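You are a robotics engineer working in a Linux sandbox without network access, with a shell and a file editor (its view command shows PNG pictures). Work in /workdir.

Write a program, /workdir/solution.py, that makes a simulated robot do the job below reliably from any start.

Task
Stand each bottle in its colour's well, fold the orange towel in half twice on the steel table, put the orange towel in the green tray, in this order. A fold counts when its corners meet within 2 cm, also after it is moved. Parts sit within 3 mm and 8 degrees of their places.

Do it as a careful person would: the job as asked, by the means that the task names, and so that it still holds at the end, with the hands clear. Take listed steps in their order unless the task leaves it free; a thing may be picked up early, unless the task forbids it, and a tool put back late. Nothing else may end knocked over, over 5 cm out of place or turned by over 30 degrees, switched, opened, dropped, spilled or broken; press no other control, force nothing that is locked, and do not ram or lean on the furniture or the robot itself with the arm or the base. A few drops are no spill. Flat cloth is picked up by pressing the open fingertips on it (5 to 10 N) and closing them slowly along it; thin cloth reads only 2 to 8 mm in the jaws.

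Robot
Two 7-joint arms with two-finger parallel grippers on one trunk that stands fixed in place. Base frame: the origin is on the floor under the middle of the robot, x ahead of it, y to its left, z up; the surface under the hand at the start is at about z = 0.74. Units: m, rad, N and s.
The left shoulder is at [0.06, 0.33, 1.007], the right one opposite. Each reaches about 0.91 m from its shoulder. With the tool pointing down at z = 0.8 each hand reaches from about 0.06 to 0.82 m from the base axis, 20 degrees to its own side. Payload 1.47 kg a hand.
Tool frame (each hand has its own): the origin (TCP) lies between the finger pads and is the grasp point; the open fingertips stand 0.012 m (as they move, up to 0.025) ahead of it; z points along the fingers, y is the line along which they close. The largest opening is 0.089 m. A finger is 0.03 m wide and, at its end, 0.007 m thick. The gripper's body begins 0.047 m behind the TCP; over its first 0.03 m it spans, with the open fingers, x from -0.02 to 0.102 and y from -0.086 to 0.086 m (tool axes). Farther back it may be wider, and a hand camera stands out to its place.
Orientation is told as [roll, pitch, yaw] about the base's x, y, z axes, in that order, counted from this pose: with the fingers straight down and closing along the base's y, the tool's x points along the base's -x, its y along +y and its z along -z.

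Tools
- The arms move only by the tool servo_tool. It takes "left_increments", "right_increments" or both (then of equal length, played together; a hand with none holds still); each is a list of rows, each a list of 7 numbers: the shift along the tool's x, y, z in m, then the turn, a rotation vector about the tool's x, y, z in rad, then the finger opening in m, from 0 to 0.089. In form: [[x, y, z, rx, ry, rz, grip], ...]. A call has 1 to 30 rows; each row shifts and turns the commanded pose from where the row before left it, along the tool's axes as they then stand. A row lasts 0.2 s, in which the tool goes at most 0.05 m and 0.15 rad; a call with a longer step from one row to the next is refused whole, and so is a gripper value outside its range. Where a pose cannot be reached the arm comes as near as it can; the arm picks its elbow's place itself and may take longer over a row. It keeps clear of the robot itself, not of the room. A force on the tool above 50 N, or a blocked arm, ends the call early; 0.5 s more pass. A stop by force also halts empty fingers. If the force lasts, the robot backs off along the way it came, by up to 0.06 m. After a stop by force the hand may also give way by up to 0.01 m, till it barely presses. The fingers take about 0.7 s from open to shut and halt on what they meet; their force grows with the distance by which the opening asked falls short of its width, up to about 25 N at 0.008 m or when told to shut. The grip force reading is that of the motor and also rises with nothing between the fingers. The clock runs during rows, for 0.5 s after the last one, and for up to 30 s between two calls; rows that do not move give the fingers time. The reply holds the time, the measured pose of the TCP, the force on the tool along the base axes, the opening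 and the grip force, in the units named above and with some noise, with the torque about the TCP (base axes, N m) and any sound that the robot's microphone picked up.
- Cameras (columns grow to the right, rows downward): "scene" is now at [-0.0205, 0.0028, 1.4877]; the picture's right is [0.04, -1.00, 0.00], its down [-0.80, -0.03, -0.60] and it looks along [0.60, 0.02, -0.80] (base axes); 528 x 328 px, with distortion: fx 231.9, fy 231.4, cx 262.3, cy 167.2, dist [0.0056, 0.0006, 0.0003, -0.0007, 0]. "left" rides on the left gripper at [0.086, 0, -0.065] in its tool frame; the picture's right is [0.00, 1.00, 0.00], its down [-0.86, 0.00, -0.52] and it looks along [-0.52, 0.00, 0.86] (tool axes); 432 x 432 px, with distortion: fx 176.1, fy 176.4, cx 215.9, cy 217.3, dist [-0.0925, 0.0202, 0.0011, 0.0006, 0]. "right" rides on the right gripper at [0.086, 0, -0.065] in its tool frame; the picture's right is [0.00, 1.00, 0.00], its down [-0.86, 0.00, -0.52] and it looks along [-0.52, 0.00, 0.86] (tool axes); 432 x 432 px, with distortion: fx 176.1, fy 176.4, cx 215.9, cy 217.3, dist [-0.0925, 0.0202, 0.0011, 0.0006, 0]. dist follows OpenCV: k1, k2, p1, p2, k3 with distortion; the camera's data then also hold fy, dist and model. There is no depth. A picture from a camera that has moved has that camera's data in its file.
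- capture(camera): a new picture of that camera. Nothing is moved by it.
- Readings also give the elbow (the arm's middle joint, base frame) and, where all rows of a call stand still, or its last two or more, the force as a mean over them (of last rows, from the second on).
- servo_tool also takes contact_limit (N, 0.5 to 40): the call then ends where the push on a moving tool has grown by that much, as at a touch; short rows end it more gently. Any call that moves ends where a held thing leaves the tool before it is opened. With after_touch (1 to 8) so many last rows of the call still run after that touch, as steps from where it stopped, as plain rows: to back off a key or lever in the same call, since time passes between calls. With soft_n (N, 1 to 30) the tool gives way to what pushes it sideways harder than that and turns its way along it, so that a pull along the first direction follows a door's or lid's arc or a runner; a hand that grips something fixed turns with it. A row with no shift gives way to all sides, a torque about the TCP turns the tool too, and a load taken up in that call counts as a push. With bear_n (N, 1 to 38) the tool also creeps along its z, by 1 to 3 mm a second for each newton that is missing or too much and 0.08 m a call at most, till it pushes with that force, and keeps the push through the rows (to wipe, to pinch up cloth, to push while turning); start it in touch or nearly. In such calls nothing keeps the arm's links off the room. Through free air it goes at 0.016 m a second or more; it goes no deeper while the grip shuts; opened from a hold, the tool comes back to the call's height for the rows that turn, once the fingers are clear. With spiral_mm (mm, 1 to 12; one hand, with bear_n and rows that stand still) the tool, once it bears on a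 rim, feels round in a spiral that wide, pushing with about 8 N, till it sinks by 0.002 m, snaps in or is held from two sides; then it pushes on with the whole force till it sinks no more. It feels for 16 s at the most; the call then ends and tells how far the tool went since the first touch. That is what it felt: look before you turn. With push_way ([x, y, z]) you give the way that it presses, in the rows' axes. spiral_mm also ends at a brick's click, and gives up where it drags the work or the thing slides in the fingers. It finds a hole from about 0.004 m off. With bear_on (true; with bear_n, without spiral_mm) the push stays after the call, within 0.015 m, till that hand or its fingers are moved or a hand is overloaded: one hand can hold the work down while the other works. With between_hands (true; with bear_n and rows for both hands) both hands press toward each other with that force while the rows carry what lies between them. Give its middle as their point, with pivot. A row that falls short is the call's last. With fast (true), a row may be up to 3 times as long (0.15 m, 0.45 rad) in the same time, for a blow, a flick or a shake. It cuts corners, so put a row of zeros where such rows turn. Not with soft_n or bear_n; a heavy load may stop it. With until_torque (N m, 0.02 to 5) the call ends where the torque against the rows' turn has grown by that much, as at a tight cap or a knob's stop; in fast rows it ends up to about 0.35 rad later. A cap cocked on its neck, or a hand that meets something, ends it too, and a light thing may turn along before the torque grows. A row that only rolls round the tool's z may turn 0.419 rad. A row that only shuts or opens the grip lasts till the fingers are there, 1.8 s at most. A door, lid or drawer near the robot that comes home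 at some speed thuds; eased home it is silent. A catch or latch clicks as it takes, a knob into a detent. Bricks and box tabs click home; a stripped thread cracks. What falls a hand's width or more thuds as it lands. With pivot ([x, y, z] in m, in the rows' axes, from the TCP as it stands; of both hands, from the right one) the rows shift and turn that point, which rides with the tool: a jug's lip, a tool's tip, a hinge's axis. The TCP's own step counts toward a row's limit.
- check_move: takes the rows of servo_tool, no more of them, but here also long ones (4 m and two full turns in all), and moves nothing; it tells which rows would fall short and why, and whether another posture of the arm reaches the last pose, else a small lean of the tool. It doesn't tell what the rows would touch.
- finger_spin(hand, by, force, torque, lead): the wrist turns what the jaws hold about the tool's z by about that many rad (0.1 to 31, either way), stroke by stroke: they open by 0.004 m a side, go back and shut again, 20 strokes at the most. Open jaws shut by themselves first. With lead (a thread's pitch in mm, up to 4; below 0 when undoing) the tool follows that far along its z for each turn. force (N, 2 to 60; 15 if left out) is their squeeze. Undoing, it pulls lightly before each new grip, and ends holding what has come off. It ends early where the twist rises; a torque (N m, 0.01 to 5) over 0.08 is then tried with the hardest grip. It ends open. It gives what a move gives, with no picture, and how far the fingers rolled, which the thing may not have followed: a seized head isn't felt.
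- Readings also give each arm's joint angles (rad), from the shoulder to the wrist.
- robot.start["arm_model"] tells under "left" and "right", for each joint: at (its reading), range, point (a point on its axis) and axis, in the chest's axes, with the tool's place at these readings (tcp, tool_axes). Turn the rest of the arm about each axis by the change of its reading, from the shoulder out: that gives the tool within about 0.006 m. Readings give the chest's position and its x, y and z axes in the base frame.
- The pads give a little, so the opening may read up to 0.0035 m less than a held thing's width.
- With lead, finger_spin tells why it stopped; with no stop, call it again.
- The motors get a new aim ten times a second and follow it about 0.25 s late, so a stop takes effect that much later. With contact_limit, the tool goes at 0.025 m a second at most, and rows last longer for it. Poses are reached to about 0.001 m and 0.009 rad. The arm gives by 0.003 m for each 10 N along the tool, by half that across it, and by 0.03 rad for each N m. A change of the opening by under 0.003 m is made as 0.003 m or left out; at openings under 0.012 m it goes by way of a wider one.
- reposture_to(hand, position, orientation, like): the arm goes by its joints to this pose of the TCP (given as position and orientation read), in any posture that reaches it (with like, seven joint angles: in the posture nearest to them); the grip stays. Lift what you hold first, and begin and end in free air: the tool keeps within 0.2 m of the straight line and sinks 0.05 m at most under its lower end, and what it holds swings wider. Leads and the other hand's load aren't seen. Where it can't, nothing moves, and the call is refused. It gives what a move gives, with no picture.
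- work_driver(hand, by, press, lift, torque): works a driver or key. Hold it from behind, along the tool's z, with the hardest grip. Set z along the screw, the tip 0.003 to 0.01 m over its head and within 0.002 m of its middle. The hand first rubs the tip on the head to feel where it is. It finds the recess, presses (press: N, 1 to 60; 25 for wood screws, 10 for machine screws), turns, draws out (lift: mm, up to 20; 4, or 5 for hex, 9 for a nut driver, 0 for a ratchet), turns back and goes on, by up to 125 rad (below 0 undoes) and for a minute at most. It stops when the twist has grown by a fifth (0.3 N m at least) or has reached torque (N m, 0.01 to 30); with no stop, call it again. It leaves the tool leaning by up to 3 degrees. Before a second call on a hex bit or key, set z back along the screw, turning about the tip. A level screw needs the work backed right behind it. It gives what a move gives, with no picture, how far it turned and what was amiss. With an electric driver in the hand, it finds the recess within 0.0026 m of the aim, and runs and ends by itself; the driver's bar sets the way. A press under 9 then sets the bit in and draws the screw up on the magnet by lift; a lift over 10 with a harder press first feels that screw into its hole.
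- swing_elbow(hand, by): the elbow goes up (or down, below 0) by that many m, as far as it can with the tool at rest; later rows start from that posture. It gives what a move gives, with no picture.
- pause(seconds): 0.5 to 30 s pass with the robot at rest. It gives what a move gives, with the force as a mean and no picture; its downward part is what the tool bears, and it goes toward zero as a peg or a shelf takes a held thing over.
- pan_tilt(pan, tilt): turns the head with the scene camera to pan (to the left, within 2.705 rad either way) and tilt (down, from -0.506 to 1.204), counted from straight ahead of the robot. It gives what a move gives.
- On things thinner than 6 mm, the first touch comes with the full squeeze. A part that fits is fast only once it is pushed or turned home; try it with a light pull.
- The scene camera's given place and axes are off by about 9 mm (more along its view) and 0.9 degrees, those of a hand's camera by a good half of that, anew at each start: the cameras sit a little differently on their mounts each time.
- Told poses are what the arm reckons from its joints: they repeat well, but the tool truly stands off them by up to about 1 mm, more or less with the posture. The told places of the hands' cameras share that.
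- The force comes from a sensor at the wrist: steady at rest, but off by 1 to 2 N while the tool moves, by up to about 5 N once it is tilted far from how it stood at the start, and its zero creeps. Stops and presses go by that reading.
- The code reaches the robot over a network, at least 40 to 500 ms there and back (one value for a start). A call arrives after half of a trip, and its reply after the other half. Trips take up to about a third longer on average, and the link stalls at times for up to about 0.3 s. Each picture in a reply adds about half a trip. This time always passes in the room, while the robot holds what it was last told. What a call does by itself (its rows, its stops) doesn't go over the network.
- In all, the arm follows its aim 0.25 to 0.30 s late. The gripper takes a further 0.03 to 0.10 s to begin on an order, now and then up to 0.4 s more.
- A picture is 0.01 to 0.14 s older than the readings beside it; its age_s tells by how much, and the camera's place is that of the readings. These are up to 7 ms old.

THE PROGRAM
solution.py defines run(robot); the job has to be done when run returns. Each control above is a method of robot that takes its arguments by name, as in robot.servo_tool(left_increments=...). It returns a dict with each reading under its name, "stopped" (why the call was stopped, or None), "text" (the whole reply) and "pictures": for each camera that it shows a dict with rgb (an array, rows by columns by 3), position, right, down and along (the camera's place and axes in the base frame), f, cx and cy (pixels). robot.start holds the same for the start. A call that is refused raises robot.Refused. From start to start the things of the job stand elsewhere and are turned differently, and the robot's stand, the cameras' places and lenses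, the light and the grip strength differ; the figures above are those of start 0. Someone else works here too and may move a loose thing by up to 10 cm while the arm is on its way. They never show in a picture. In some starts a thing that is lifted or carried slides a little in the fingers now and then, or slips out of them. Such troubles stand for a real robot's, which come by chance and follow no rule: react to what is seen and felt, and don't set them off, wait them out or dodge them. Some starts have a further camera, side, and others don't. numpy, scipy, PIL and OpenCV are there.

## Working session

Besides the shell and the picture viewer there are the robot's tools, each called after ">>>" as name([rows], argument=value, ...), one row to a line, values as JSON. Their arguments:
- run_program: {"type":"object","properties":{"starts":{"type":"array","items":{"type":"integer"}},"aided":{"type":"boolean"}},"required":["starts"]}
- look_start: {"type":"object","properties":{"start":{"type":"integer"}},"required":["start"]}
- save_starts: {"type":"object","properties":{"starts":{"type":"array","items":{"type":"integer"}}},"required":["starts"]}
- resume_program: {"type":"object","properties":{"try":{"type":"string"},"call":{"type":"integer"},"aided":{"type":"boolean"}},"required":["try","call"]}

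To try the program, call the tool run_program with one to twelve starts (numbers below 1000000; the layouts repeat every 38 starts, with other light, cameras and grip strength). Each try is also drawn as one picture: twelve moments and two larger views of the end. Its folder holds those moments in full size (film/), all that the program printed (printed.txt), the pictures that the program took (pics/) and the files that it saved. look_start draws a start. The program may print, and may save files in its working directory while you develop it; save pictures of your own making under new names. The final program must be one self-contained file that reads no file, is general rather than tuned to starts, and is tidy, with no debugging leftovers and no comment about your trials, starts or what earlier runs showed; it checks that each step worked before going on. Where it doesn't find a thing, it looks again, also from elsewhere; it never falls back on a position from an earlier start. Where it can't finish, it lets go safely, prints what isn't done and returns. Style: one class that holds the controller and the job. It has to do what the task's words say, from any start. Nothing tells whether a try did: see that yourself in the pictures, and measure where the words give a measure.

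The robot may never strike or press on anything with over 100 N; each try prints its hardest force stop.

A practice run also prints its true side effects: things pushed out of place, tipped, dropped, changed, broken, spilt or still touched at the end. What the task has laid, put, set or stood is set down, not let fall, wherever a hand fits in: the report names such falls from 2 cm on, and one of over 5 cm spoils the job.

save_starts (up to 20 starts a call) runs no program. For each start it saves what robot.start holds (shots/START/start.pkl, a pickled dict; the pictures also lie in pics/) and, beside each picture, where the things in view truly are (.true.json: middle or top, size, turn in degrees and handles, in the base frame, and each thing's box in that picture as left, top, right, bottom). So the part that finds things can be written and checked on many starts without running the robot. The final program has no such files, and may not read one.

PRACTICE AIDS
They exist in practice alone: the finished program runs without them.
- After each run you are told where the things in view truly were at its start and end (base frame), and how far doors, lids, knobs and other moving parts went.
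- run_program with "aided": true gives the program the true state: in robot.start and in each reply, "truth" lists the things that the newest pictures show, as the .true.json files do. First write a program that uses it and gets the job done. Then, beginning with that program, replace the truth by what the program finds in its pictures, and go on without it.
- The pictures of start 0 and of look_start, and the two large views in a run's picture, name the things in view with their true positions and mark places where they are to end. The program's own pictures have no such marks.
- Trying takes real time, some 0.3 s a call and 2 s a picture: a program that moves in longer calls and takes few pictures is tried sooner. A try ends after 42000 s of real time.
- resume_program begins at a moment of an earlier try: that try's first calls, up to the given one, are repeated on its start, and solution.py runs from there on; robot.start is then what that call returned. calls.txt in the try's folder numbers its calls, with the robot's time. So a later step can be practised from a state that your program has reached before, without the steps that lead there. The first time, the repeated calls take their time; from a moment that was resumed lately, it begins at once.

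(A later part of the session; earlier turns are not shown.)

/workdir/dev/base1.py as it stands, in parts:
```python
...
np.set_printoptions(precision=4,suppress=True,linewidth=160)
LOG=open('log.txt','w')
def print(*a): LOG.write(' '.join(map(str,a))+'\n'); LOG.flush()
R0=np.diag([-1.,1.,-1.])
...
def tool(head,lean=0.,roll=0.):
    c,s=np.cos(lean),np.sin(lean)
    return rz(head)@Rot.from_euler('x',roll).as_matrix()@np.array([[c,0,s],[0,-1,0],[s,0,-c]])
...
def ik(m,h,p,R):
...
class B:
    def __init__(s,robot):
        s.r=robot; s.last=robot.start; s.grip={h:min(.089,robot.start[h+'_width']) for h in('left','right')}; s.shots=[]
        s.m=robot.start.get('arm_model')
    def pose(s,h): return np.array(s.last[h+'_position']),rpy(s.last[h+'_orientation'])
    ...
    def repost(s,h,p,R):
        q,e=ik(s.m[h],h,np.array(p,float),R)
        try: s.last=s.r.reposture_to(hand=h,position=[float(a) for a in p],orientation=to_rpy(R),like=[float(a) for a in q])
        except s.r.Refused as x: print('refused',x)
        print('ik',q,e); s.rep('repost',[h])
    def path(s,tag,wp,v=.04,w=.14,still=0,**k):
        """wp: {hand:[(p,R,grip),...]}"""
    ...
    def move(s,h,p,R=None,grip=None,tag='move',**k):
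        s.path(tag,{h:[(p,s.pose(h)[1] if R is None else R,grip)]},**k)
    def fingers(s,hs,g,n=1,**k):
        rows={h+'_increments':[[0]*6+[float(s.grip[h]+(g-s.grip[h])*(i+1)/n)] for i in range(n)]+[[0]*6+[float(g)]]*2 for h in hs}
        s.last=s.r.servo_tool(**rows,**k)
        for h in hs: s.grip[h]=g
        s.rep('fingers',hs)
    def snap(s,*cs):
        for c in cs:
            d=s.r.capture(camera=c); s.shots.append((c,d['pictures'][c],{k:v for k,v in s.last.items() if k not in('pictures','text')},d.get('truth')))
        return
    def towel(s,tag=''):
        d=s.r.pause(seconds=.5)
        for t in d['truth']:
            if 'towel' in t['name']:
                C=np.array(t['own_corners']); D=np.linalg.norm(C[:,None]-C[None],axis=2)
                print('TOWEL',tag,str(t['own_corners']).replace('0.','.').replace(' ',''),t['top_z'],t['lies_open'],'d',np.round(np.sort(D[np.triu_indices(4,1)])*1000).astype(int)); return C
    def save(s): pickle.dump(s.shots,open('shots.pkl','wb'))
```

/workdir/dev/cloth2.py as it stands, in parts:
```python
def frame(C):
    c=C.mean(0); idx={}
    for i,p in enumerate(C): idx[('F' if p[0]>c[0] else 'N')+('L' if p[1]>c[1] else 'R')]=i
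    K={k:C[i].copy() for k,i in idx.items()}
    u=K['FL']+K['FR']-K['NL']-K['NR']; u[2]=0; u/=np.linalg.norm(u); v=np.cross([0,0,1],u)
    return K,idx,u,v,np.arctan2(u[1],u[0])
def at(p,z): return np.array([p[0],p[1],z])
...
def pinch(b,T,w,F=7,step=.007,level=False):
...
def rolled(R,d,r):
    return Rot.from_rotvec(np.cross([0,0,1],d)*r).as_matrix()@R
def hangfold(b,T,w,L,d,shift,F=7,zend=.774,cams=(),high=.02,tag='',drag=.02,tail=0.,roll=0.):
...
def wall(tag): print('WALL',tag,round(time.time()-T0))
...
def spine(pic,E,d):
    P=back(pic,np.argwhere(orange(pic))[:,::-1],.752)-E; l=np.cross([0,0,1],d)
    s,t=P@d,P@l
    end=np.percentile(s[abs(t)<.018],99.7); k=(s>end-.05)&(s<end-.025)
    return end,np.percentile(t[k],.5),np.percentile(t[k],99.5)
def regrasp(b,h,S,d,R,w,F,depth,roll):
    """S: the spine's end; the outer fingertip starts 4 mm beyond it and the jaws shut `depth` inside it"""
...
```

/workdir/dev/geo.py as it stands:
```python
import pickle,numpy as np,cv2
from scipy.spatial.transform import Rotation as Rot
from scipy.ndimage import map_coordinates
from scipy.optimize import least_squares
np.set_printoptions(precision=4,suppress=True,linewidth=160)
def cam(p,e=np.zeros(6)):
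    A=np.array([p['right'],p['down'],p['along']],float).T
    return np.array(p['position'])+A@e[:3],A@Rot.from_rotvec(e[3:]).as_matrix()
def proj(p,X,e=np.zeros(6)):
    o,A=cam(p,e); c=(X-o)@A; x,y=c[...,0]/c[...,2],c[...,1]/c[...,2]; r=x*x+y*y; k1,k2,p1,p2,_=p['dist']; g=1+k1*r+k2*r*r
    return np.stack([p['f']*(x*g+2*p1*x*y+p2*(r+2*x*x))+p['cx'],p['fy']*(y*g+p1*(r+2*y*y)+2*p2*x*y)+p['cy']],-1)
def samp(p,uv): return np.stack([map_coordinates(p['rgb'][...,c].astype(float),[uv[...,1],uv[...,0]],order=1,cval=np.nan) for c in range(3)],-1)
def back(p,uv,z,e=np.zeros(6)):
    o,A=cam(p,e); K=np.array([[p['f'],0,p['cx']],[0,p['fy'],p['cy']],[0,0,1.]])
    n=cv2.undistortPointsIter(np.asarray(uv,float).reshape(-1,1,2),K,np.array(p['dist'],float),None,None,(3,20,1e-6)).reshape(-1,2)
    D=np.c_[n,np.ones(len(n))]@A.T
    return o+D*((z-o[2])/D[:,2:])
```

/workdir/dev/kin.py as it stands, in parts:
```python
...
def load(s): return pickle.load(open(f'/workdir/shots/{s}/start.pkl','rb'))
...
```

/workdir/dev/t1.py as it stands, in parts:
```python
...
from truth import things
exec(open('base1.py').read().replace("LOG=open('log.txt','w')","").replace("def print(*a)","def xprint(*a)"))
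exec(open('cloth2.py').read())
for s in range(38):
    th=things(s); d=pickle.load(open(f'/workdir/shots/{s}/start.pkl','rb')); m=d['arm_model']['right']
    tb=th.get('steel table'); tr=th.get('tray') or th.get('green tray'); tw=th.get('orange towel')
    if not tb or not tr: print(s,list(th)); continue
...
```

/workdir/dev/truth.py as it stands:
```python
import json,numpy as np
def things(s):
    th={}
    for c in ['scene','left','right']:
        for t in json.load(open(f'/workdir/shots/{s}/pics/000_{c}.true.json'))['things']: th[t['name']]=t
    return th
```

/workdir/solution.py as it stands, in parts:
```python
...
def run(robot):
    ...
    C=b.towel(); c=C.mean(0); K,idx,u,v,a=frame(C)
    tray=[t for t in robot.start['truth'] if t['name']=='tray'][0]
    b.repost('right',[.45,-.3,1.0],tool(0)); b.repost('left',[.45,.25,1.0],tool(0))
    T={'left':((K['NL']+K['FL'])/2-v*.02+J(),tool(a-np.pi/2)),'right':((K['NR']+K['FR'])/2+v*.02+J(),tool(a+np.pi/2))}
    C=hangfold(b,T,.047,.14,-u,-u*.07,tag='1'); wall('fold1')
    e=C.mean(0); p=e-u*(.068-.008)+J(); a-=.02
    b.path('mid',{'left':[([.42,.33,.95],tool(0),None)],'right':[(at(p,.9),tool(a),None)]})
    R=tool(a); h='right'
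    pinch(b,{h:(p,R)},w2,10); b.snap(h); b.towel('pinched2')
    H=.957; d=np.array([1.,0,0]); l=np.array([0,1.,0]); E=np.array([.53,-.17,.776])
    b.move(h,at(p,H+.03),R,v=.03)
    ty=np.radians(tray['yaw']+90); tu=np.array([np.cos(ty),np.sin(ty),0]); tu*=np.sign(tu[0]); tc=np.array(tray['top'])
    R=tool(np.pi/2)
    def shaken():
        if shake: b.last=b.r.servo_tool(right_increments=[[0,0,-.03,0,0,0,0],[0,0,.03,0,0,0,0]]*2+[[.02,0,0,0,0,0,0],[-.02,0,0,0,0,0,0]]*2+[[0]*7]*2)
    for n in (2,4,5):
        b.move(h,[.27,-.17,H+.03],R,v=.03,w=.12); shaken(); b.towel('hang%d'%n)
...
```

View /workdir/dev/a.png

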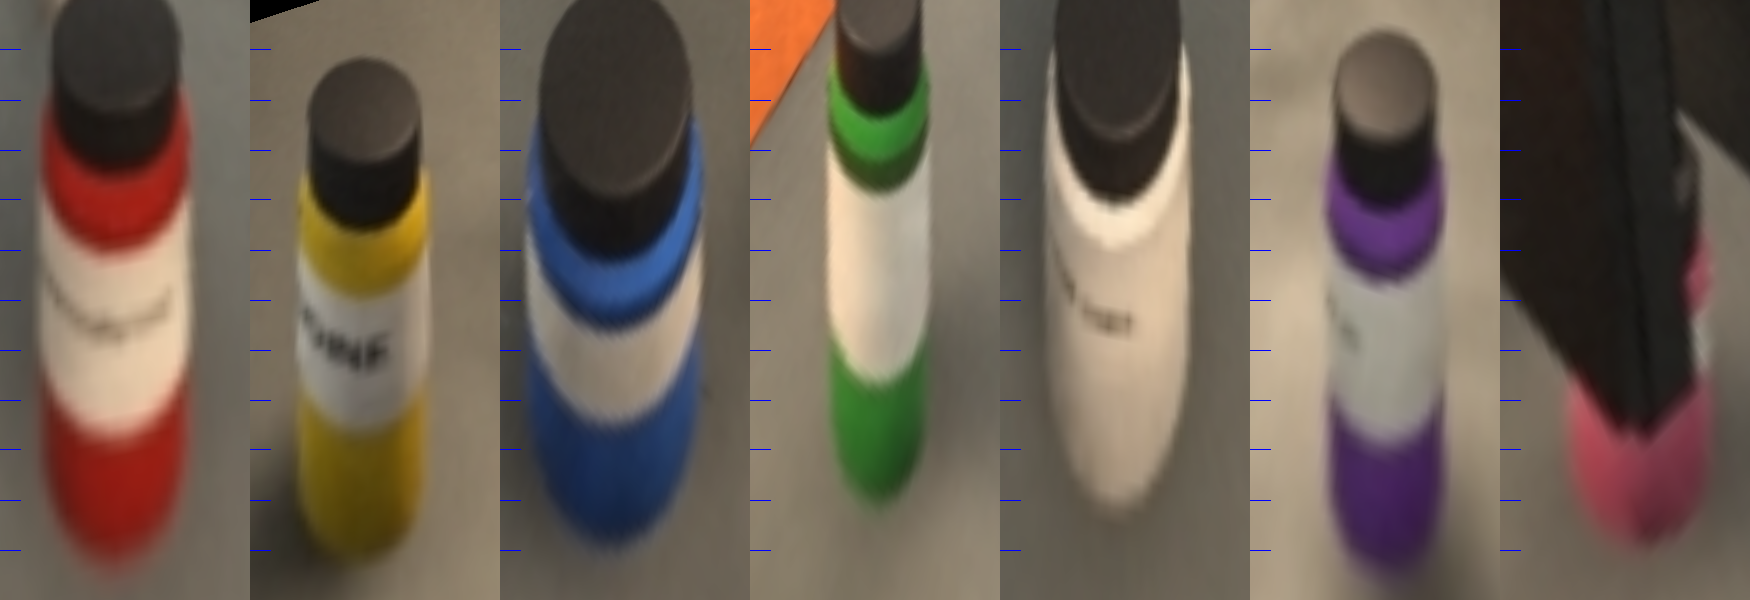

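```bash
cd /workdir/dev; cat > t5.py <<'E'
from geo import *
from truth import things
exec(open('base1.py').read().replace("LOG=open('log.txt','w')","").replace("def print(*a)","def xprint(*a)"))
K=dict(f=176.1,fy=176.4,cx=215.9,cy=217.3,dist=[-.0925,.0202,.0011,.0006,0])
CA=np.array([[0,1,0],[-.857,0,-.515],[-.515,0,.857]]).T
def pic(p,R):
    A=R@CA; return dict(K,position=p+R@[.086,0,-.065],right=A[:,0],down=A[:,1],along=A[:,2])
def vis(uv): return (uv>15).all(-1)&(uv<417).all(-1)&((uv[...,1]<245)|((abs(uv[...,0]-216)<65)&(uv[...,1]<335)))
def views(h,Rk,V):
    sh=np.array([.06,.33 if h=='left' else -.33,0]); b=Rk-sh; b[2]=0; D=np.linalg.norm(b); b/=D; az=np.arctan2(b[1],b[0]); out=[]
    s=1 if h=='left' else -1
    for back_,z,spin,lean,tilt in V:
        R=Rot.from_rotvec(np.cross([0,0,-1],b)*tilt).as_matrix()@tool(az+s*spin,lean)
        c=sh+b*min(D-back_,.66); c[2]=z
        out.append((c-R@[.086,0,-.065],R))
    return out
for V in ([(.10,1.0,0,.54,0),(.14,1.02,1.4,.3,.25),(.14,1.02,-1.4,.3,.25)],
          [(.10,.99,0,.54,0),(.14,1.0,1.6,.45,.25),(.14,1.0,-1.6,.45,.25)],
          [(.10,.99,0,.54,0),(.14,1.0,1.6,.45,.25),(.14,1.0,-1.6,.45,.25),(.3,1.1,0,.54,0)],
          [(.10,.99,0,.7,0),(.16,.97,1.6,.1,.25),(.16,.97,-1.6,.45,.25),(.3,1.1,0,.54,0)],
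          [(.10,.99,0,.7,0),(.16,.97,1.2,.1,.25),(.16,.97,-1.2,.45,.25),(.3,1.1,0,.54,0)]):
  print(V)
  for s in (0,5,29,32):
    th=things(s); m=pickle.load(open(f'/workdir/shots/{s}/start.pkl','rb'))['arm_model']
    tx,ty=th['steel table']['top'][:2]; Rk=np.array([tx,ty,.77]); o=[]
    for h in('left','right'):
        Vs=views(h,Rk,V); P=[pic(*v) for v in Vs]
        W=lambda x:Rk+[x[6],x[7],0]+np.outer(.165-.055*np.arange(7),[-np.sin(x[8]),np.cos(x[8]),0])
        ok=[vis(proj(p,W(np.zeros(9)))) for p in P]
        F=lambda x:np.concatenate([proj(p,W(x),x[:6])[k].ravel() for p,k in zip(P,ok)])
        J=np.array([(F(np.eye(9)[i]*1e-5)-F(np.zeros(9)))/1e-5 for i in range(9)]).T
        Cv=np.linalg.inv(J.T@J/.3**2+np.diag([1/.005**2]*3+[1/.009**2]*3+[0]*3)); sd=np.sqrt(np.diag(Cv))*1000
        o.append(f"{h} n{[int(k.sum()) for k in ok]} ik{[int(ik(m[h],h,*v)[1]*1000) for v in Vs]} z{min(v[0][2] for v in Vs):.2f} {np.round(sd[:6],1)}")
    print(s,*o)
E
python3 t5.py
```

```text
[(0.1, 1.0, 0, 0.54, 0), (0.14, 1.02, 1.4, 0.3, 0.25), (0.14, 1.02, -1.4, 0.3, 0.25)]
0 left n[7, 6, 7] ik[0, 0, 0] z0.90 [0.7 0.8 0.4 2.7 2.5 5.2] right n[7, 7, 7] ik[0, 0, 0] z0.90 [0.7 0.8 0.4 2.7 2.3 5.3]
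5 left n[7, 7, 7] ik[0, 0, 0] z0.90 [0.6 0.7 0.4 2.5 2.3 7.5] right n[7, 6, 7] ik[0, 0, 0] z0.90 [0.8 0.7 0.4 2.5 2.6 5.1]
29 left n[7, 6, 7] ik[0, 0, 0] z0.90 [0.7 0.8 0.4 2.7 2.6 6.9] right n[7, 7, 7] ik[0, 0, 0] z0.90 [0.6 0.7 0.4 2.3 2.2 7. ]
32 left n[7, 7, 7] ik[0, 0, 0] z0.90 [0.6 0.6 0.4 2.1 2.1 7. ] right n[7, 6, 7] ik[0, 0, 0] z0.90 [0.8 0.7 0.4 2.6 2.6 5.5]
[(0.1, 0.99, 0, 0.54, 0), (0.14, 1.0, 1.6, 0.45, 0.25), (0.14, 1.0, -1.6, 0.45, 0.25)]
0 left n[7, 5, 7] ik[0, 0, 0] z0.89 [0.6 0.7 0.3 2.7 2.3 7.5] right n[7, 5, 7] ik[0, 0, 0] z0.89 [0.6 0.7 0.3 2.8 2.2 7.7]
5 left n[7, 5, 7] ik[0, 0, 0] z0.89 [0.5 0.7 0.4 2.5 2.  5.2] right n[7, 5, 7] ik[0, 0, 0] z0.89 [0.6 0.7 0.3 2.6 2.4 7.2]
29 left n[7, 5, 7] ik[0, 0, 0] z0.89 [0.6 0.7 0.4 2.7 2.2 5.9] right n[7, 5, 7] ik[0, 0, 0] z0.89 [0.5 0.7 0.4 2.4 1.9 4.5]
32 left n[7, 5, 7] ik[0, 0, 0] z0.89 [0.5 0.6 0.4 2.2 1.7 4.6] right n[7, 5, 7] ik[0, 0, 0] z0.89 [0.6 0.7 0.3 2.6 2.4 7.1]
[(0.1, 0.99, 0, 0.54, 0), (0.14, 1.0, 1.6, 0.45, 0.25), (0.14, 1.0, -1.6, 0.45, 0.25), (0.3, 1.1, 0, 0.54, 0)]
0 left n[7, 5, 7, 7] ik[0, 0, 0, 0] z0.89 [0.5 0.3 0.3 1.  1.9 1.6] right n[7, 5, 7, 7] ik[0, 0, 0, 0] z0.89 [0.5 0.3 0.3 1.  1.9 1.6]
5 left n[7, 5, 7, 7] ik[0, 0, 0, 0] z0.89 [0.5 0.3 0.3 1.  1.8 1.7] right n[7, 5, 7, 7] ik[0, 0, 0, 0] z0.89 [0.5 0.3 0.3 1.  2.  1.6]
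29 left n[7, 5, 7, 7] ik[0, 0, 0, 0] z0.89 [0.5 0.3 0.3 1.  1.9 1.7] right n[7, 5, 7, 7] ik[0, 0, 0, 0] z0.89 [0.5 0.3 0.3 1.1 1.7 1.9]
32 left n[7, 5, 7, 7] ik[0, 0, 0, 0] z0.89 [0.4 0.3 0.3 1.1 1.5 2.1] right n[7, 5, 7, 7] ik[0, 0, 0, 0] z0.89 [0.5 0.3 0.3 1.  1.9 1.6]
[(0.1, 0.99, 0, 0.7, 0), (0.16, 0.97, 1.6, 0.1, 0.25), (0.16, 0.97, -1.6, 0.45, 0.25), (0.3, 1.1, 0, 0.54, 0)]
0 left n[7, 6, 7, 7] ik[0, 0, 0, 0] z0.88 [0.4 0.3 0.2 0.9 1.3 1.2] right n[7, 6, 7, 7] ik[0, 0, 0, 0] z0.88 [0.3 0.3 0.2 0.9 1.2 1.2]
5 left n[7, 6, 7, 7] ik[0, 0, 0, 0] z0.88 [0.3 0.3 0.2 0.9 1.2 1.4] right n[7, 6, 7, 7] ik[0, 0, 0, 0] z0.88 [0.4 0.3 0.2 0.9 1.3 1.1]
29 left n[7, 6, 7, 7] ik[0, 0, 0, 0] z0.88 [0.4 0.3 0.2 0.9 1.3 1.3] right n[7, 6, 7, 7] ik[0, 0, 0, 0] z0.88 [0.4 0.3 0.2 1.  1.3 1.6]
32 left n[7, 6, 7, 7] ik[0, 0, 0, 0] z0.88 [0.4 0.3 0.2 1.  1.3 1.8] right n[7, 6, 7, 7] ik[0, 0, 0, 0] z0.88 [0.4 0.3 0.2 0.9 1.3 1.2]
[(0.1, 0.99, 0, 0.7, 0), (0.16, 0.97, 1.2, 0.1, 0.25), (0.16, 0.97, -1.2, 0.45, 0.25), (0.3, 1.1, 0, 0.54, 0)]
0 left n[7, 5, 5, 7] ik[0, 0, 0, 0] z0.87 [0.5 0.3 0.3 1.  1.5 1.2] right n[7, 6, 7, 7] ik[0, 0, 0, 0] z0.87 [0.3 0.3 0.2 0.9 1.2 1.2]
5 left n[7, 6, 7, 7] ik[0, 0, 0, 0] z0.87 [0.3 0.3 0.3 1.  1.2 1.4] right n[7, 5, 5, 7] ik[0, 0, 0, 0] z0.87 [0.5 0.3 0.3 1.  1.5 1.2]
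29 left n[7, 5, 5, 7] ik[0, 0, 0, 0] z0.87 [0.5 0.3 0.3 1.  1.5 1.3] right n[7, 5, 6, 7] ik[0, 0, 0, 0] z0.87 [0.4 0.3 0.3 1.  1.5 1.7]
32 left n[7, 5, 5, 7] ik[0, 0, 0, 0] z0.87 [0.5 0.3 0.3 1.1 1.6 1.9] right n[7, 5, 5, 7] ik[0, 0, 0, 0] z0.87 [0.5 0.3 0.3 1.  1.5 1.2]
```

```bash
cd /workdir/dev; cat > t1.py <<'E'
import pickle,numpy as np
from truth import things
exec(open('base1.py').read().replace("LOG=open('log.txt','w')","").replace("def print(*a)","def xprint(*a)"))
exec(open('cloth2.py').read())
for s in range(38):
    th=things(s); d=pickle.load(open(f'/workdir/shots/{s}/start.pkl','rb')); m=d['arm_model']['right']
    tb=th.get('steel table'); tr=th.get('tray'); tw=th['orange towel']
    tc=np.array(tr['top']); a=np.radians(tr['yaw']+90); tu=np.array([np.cos(a),np.sin(a),0])
    edge=tb['top'][0]-.39; S=tc+tu*(edge-.035-tc[0])/tu[0]; R=tool(a+np.pi/2); out=[]
    for p in (at(S,.987),at(S,.82),at(tc+tu*.1,.781)):
        q,e=ik(m,'right',p,R); out.append('%d(%.2f)'%(e*1000,q[3]))
    C=np.array(tw['own_corners']); K,idx,u,v,an=frame(C)
    sh=K['FL']-K['NL']+K['FR']-K['NR']; lg=K['FL']-K['FR']+K['NL']-K['NR']
    print(s,S[:2],*out,'yaw %.1f skew %.1f'%(np.degrees(an),np.degrees(np.arctan2(lg[1],lg[0])-an)-90),'len %.0f %.0f'%(np.linalg.norm(sh)*500,np.linalg.norm(lg)*500),list(idx.items()) if s<3 else ''.join(str(idx[k]) for k in('NR','FR','FL','NL')))
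E
python3 t1.py
```

```text
0 [ 0.265  -0.4086] 0(2.70) 0(3.09) 0(1.52) yaw -0.6 skew -0.8 len 281 422 [('NR', 0), ('FR', 1), ('FL', 2), ('NL', 3)]
1 [ 0.265  -0.5694] 0(2.49) 0(2.78) 0(1.14) yaw 0.8 skew -0.4 len 272 419 [('NR', 0), ('FR', 1), ('FL', 2), ('NL', 3)]
2 [ 0.265  -0.5017] 0(2.60) 0(2.93) 0(1.62) yaw -0.2 skew -0.6 len 279 419 [('NR', 0), ('FR', 1), ('FL', 2), ('NL', 3)]
3 [ 0.265  -0.3529] 0(2.73) 11(3.11) 0(1.33) yaw 0.9 skew -0.7 len 281 422 0123
4 [ 0.315  -0.3742] 0(2.62) 0(2.96) 0(1.33) yaw 0.6 skew -0.7 len 280 422 0123
5 [ 0.265  -0.6348] 0(2.34) 0(2.60) 0(1.76) yaw -3.2 skew -0.1 len 275 419 0123
6 [ 0.365  -0.4088] 0(2.49) 0(2.78) 39(0.36) yaw 1.8 skew -0.6 len 280 422 0123
7 [ 0.265  -0.3697] 0(2.72) 6(3.11) 0(1.72) yaw 3.7 skew -0.8 len 280 423 0123
8 [ 0.265  -0.4702] 0(2.65) 0(3.00) 0(1.85) yaw 3.5 skew -0.9 len 274 419 0123
9 [ 0.315  -0.4329] 0(2.59) 0(2.91) 0(0.98) yaw -0.4 skew -0.8 len 280 423 0123
10 [ 0.265  -0.1768] 0(2.63) 0(2.97) 0(1.28) yaw 0.7 skew -0.7 len 280 422 0123
11 [ 0.265  -0.2692] 0(2.71) 0(3.10) 0(1.57) yaw -0.2 skew -0.7 len 280 422 0123
12 [ 0.365 -0.425] 0(2.48) 0(2.76) 44(0.36) yaw -4.3 skew -1.7 len 278 416 0123
13 [ 0.265  -0.4386] 0(2.68) 0(3.05) 0(1.48) yaw 1.1 skew -0.7 len 280 423 0123
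14 [ 0.265  -0.2932] 0(2.72) 7(3.11) 0(1.33) yaw 1.3 skew -0.8 len 270 420 0123
15 [ 0.265  -0.5485] 0(2.53) 0(2.83) 0(1.34) yaw -0.3 skew -0.6 len 279 421 0123
16 [ 0.365  -0.4524] 0(2.45) 0(2.73) 0(1.24) yaw -2.3 skew -0.8 len 280 423 0123
17 [ 0.315  -0.3588] 0(2.63) 0(2.97) 0(1.51) yaw 0.2 skew -0.7 len 280 422 0123
18 [ 0.265  -0.3759] 0(2.72) 3(3.11) 0(1.68) yaw -0.2 skew 0.3 len 270 419 0123
19 [ 0.265  -0.5413] 0(2.54) 0(2.85) 0(1.59) yaw -2.2 skew -0.6 len 280 423 0123
20 [ 0.265  -0.5776] 0(2.47) 0(2.76) 0(1.42) yaw -7.2 skew -0.7 len 280 423 0123
21 [ 0.265  -0.2554] 0(2.71) 0(3.09) 0(1.98) yaw -0.6 skew -0.9 len 280 422 0123
22 [ 0.265  -0.5477] 0(2.53) 0(2.83) 0(1.68) yaw 2.7 skew -0.7 len 280 422 0123
23 [ 0.265  -0.3672] 0(2.72) 7(3.11) 0(1.60) yaw -2.6 skew -0.8 len 280 422 0123
24 [ 0.315 -0.422] 0(2.60) 0(2.92) 0(1.31) yaw -3.2 skew -1.0 len 279 421 0123
25 [ 0.265 -0.318] 0(2.73) 13(3.11) 0(1.87) yaw -1.6 skew -1.0 len 272 418 0123
26 [ 0.315  -0.2733] 0(2.62) 0(2.95) 0(1.54) yaw -0.4 skew -0.7 len 280 423 0123
27 [ 0.315  -0.3117] 0(2.63) 0(2.97) 0(1.16) yaw -3.9 skew 0.2 len 277 418 0123
28 [ 0.315  -0.4006] 0(2.61) 0(2.94) 0(0.82) yaw 3.7 skew -0.9 len 280 421 0123
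29 [ 0.365  -0.4532] 0(2.45) 0(2.73) 33(0.37) yaw 1.1 skew -0.9 len 280 422 0123
30 [ 0.315  -0.4772] 0(2.54) 0(2.85) 0(1.32) yaw -4.2 skew 0.4 len 272 420 0123
31 [ 0.365  -0.3934] 0(2.50) 0(2.79) 0(1.26) yaw 0.9 skew -0.5 len 277 423 0123
32 [ 0.365  -0.4125] 0(2.49) 0(2.78) 0(1.29) yaw -0.4 skew -0.2 len 278 420 0123
33 [ 0.315  -0.3933] 0(2.62) 0(2.95) 11(0.71) yaw 0.0 skew -0.9 len 280 422 0123
34 [ 0.315  -0.4703] 0(2.55) 0(2.86) 0(1.20) yaw -0.4 skew -0.8 len 280 423 0123
35 [ 0.265  -0.4555] 0(2.66) 0(3.02) 0(1.97) yaw -0.2 skew -0.3 len 274 420 0123
36 [ 0.315  -0.4497] 0(2.57) 0(2.89) 0(1.64) yaw 0.1 skew -0.8 len 280 423 0123
37 [ 0.265  -0.4006] 0(2.71) 0(3.09) 0(1.40) yaw -1.3 skew -0.7 len 280 423 0123
```

```bash
cd /workdir/dev; cat > layouts.py <<'E'
from truth import things
import json
K={}
for s in range(38):
    th=things(s); K[s]=[round(x,3) for x in th['tray']['top'][:2]]
print('TRAYS=',K)
E
python3 layouts.py > trays.py
cat > exp.py <<'E'
def views(h,Rk):
    sh=np.array([.06,.33 if h=='left' else -.33,0]); b=Rk-sh; b[2]=0; D=np.linalg.norm(b); b/=D; az=np.arctan2(b[1],b[0]); out=[]
    s=1 if h=='left' else -1
    for bk,z,spin,lean,tilt in [(.3,1.1,0,.54,0),(.16,.98,1.6,.1,.25),(.10,.99,0,.7,0),(.16,.98,-1.6,.45,.25)]:
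        R=Rot.from_rotvec(np.cross([0,0,-1],b)*tilt).as_matrix()@tool(az+s*spin,lean)
        c=sh+b*min(D-bk,.66); c[2]=z
        out.append((c-R@[.086,0,-.065],R))
    return out
def run(robot):
    b=B(robot); b.repost('right',[.42,-.35,1.02],tool(0,.54)); b.snap('right'); b.repost('left',[.36,.38,1.02],tool(0,.54)); b.snap('left')
    th={t['name']:t for s in b.shots for t in s[3]}; tray=th['tray']; tc=np.array(tray['top'])
    lay=min(TRAYS,key=lambda k:np.linalg.norm(tc[:2]-TRAYS[k])); var=[0,4,6,9,10,13,16,19,21,26,29,33].index(lay)
    rng=np.random.default_rng(var+60); J=lambda: np.r_[rng.uniform(-.002,.002,2),0]
    delta=[0,.02,.04][var%3]; w3,depth,roll=[(.045,.025,.5),(.04,.02,.5),(.045,.025,.5),(.042,.025,.4)][var//3]
    print('variant',lay,delta,w3,depth,roll)
    tb=np.array(th['steel table']['top']); Rk=at(tb,.77); edge=tb[0]-.39
    for p,R in [([.46,.50,.98],tool(-.7,.54)),([.52,.25,.98],tool(.6,.54))]: b.move('left',p,R,v=.05,w=.15); b.snap('left')
    for p,R in views('left',Rk): b.move('left',p,R,v=.049,w=.149); b.snap('left')
    b.move('left',[.42,.36,1.0],tool(0),v=.049,w=.149)
    for p,R in views('right',Rk): b.move('right',p,R,v=.049,w=.149); b.snap('right')
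    b.move('right',[.36,tb[1],1.04],tool(0,.54),v=.049,w=.149); b.snap('right')
    b.move('right',[.45,-.3,1.0],tool(0)); wall('survey')
    C=b.towel(); c=C.mean(0); K,idx,u,v,a=frame(C)
    T={'left':((K['NL']+K['FL'])/2-v*.02+J(),tool(a-np.pi/2)),'right':((K['NR']+K['FR'])/2+v*.02+J(),tool(a+np.pi/2))}
    C=hangfold(b,T,.047,.14,-u,-u*.07,tag='1'); wall('fold1')
    e=C.mean(0); p=e-u*(.068-.008)+J(); a+=delta
    b.path('mid',{'left':[([.42,.36,.95],tool(0),None)],'right':[(at(p-u*.08,1.0),tool(a,.54),.089)]}); b.snap('right')
    R=tool(a); h='right'; b.move(h,at(p,.88),R)
    pinch(b,{h:(p,R)},.048,10); b.snap(h); b.towel('pinched2')
    ty=np.radians(tray['yaw']+90); tu=np.array([np.cos(ty),np.sin(ty),0]); tu*=np.sign(tu[0])
    y=max(tc[1]+.14*abs(tu[1])+.11*tu[0]+.10,-.2)
    H=.987; d=np.array([1.,0,0]); l=np.array([0,1.,0]); E=np.array([edge+.215,y,.776])
    b.move(h,at(p,H),R,v=.03)
    R=tool(np.pi/2)
    b.move(h,[edge-.03,y,H],R,v=.03,w=.12); b.towel('hang2')
    b.path('sweep',{h:[([edge-.03,y,.79],R,None),([edge+.03,y,.78],R,None),(E,R,None)]},v=.025)
    b.fingers([h],.028); b.path('up',{h:[(at(E,.83),R,None),(at(E-l*.06,.87),R,w3)]}); b.snap(h); b.towel('free2')
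    end,t0,t1=spine(b.shots[-1][1],E,d); print('spine',np.round(np.array([end,t0,t1])*1000))
    Q=regrasp(b,h,E+d*end+l*((t0+t1)/2+.003),d,R,w3,1,depth,roll); b.snap(h)
    b.path('lift',{h:[(at(E-d*.02,.83),Q,None),(at(E-d*.12,H),R,None)]},v=.03)
    R2=tool(np.arctan2(tu[1],tu[0])+np.pi/2); E2=tc+tu*.09; S=tc+tu*(edge-.03-tc[0])/tu[0]
    far=np.linalg.norm(E2[:2]-[.06,-.33])-.70; R3=rolled(R2,tu,-max(0,far)/.25)
    b.move(h,at(S,H),R2,v=.03,w=.12); b.towel('hang3')
    b.path('lay',{h:[(at(S,.82),R2,None),(at(tc,.81),R2,None),(at(E2-tu*.03,.80),R3,None),(at(E2,.781),R3,None)]},v=.025)
    b.fingers([h],.028)
    b.move(h,at(E2-tu*.01,.86),R3); b.move(h,at(tc-tu*.1,.95),tool(0,.54),.089); b.snap(h); b.towel('free3'); wall('end')
    b.save()
E
cd ..; cat dev/base1.py dev/cloth2.py dev/trays.py dev/exp.py > solution.py; python3 -c "import solution"; rm -f log.txt; python3 -c "print([x+38*13 for x in [0,4,6,9,10,13,16,19,21,26,29,33]])"
```

```text
[494, 498, 500, 503, 504, 507, 510, 513, 515, 520, 523, 527]
```

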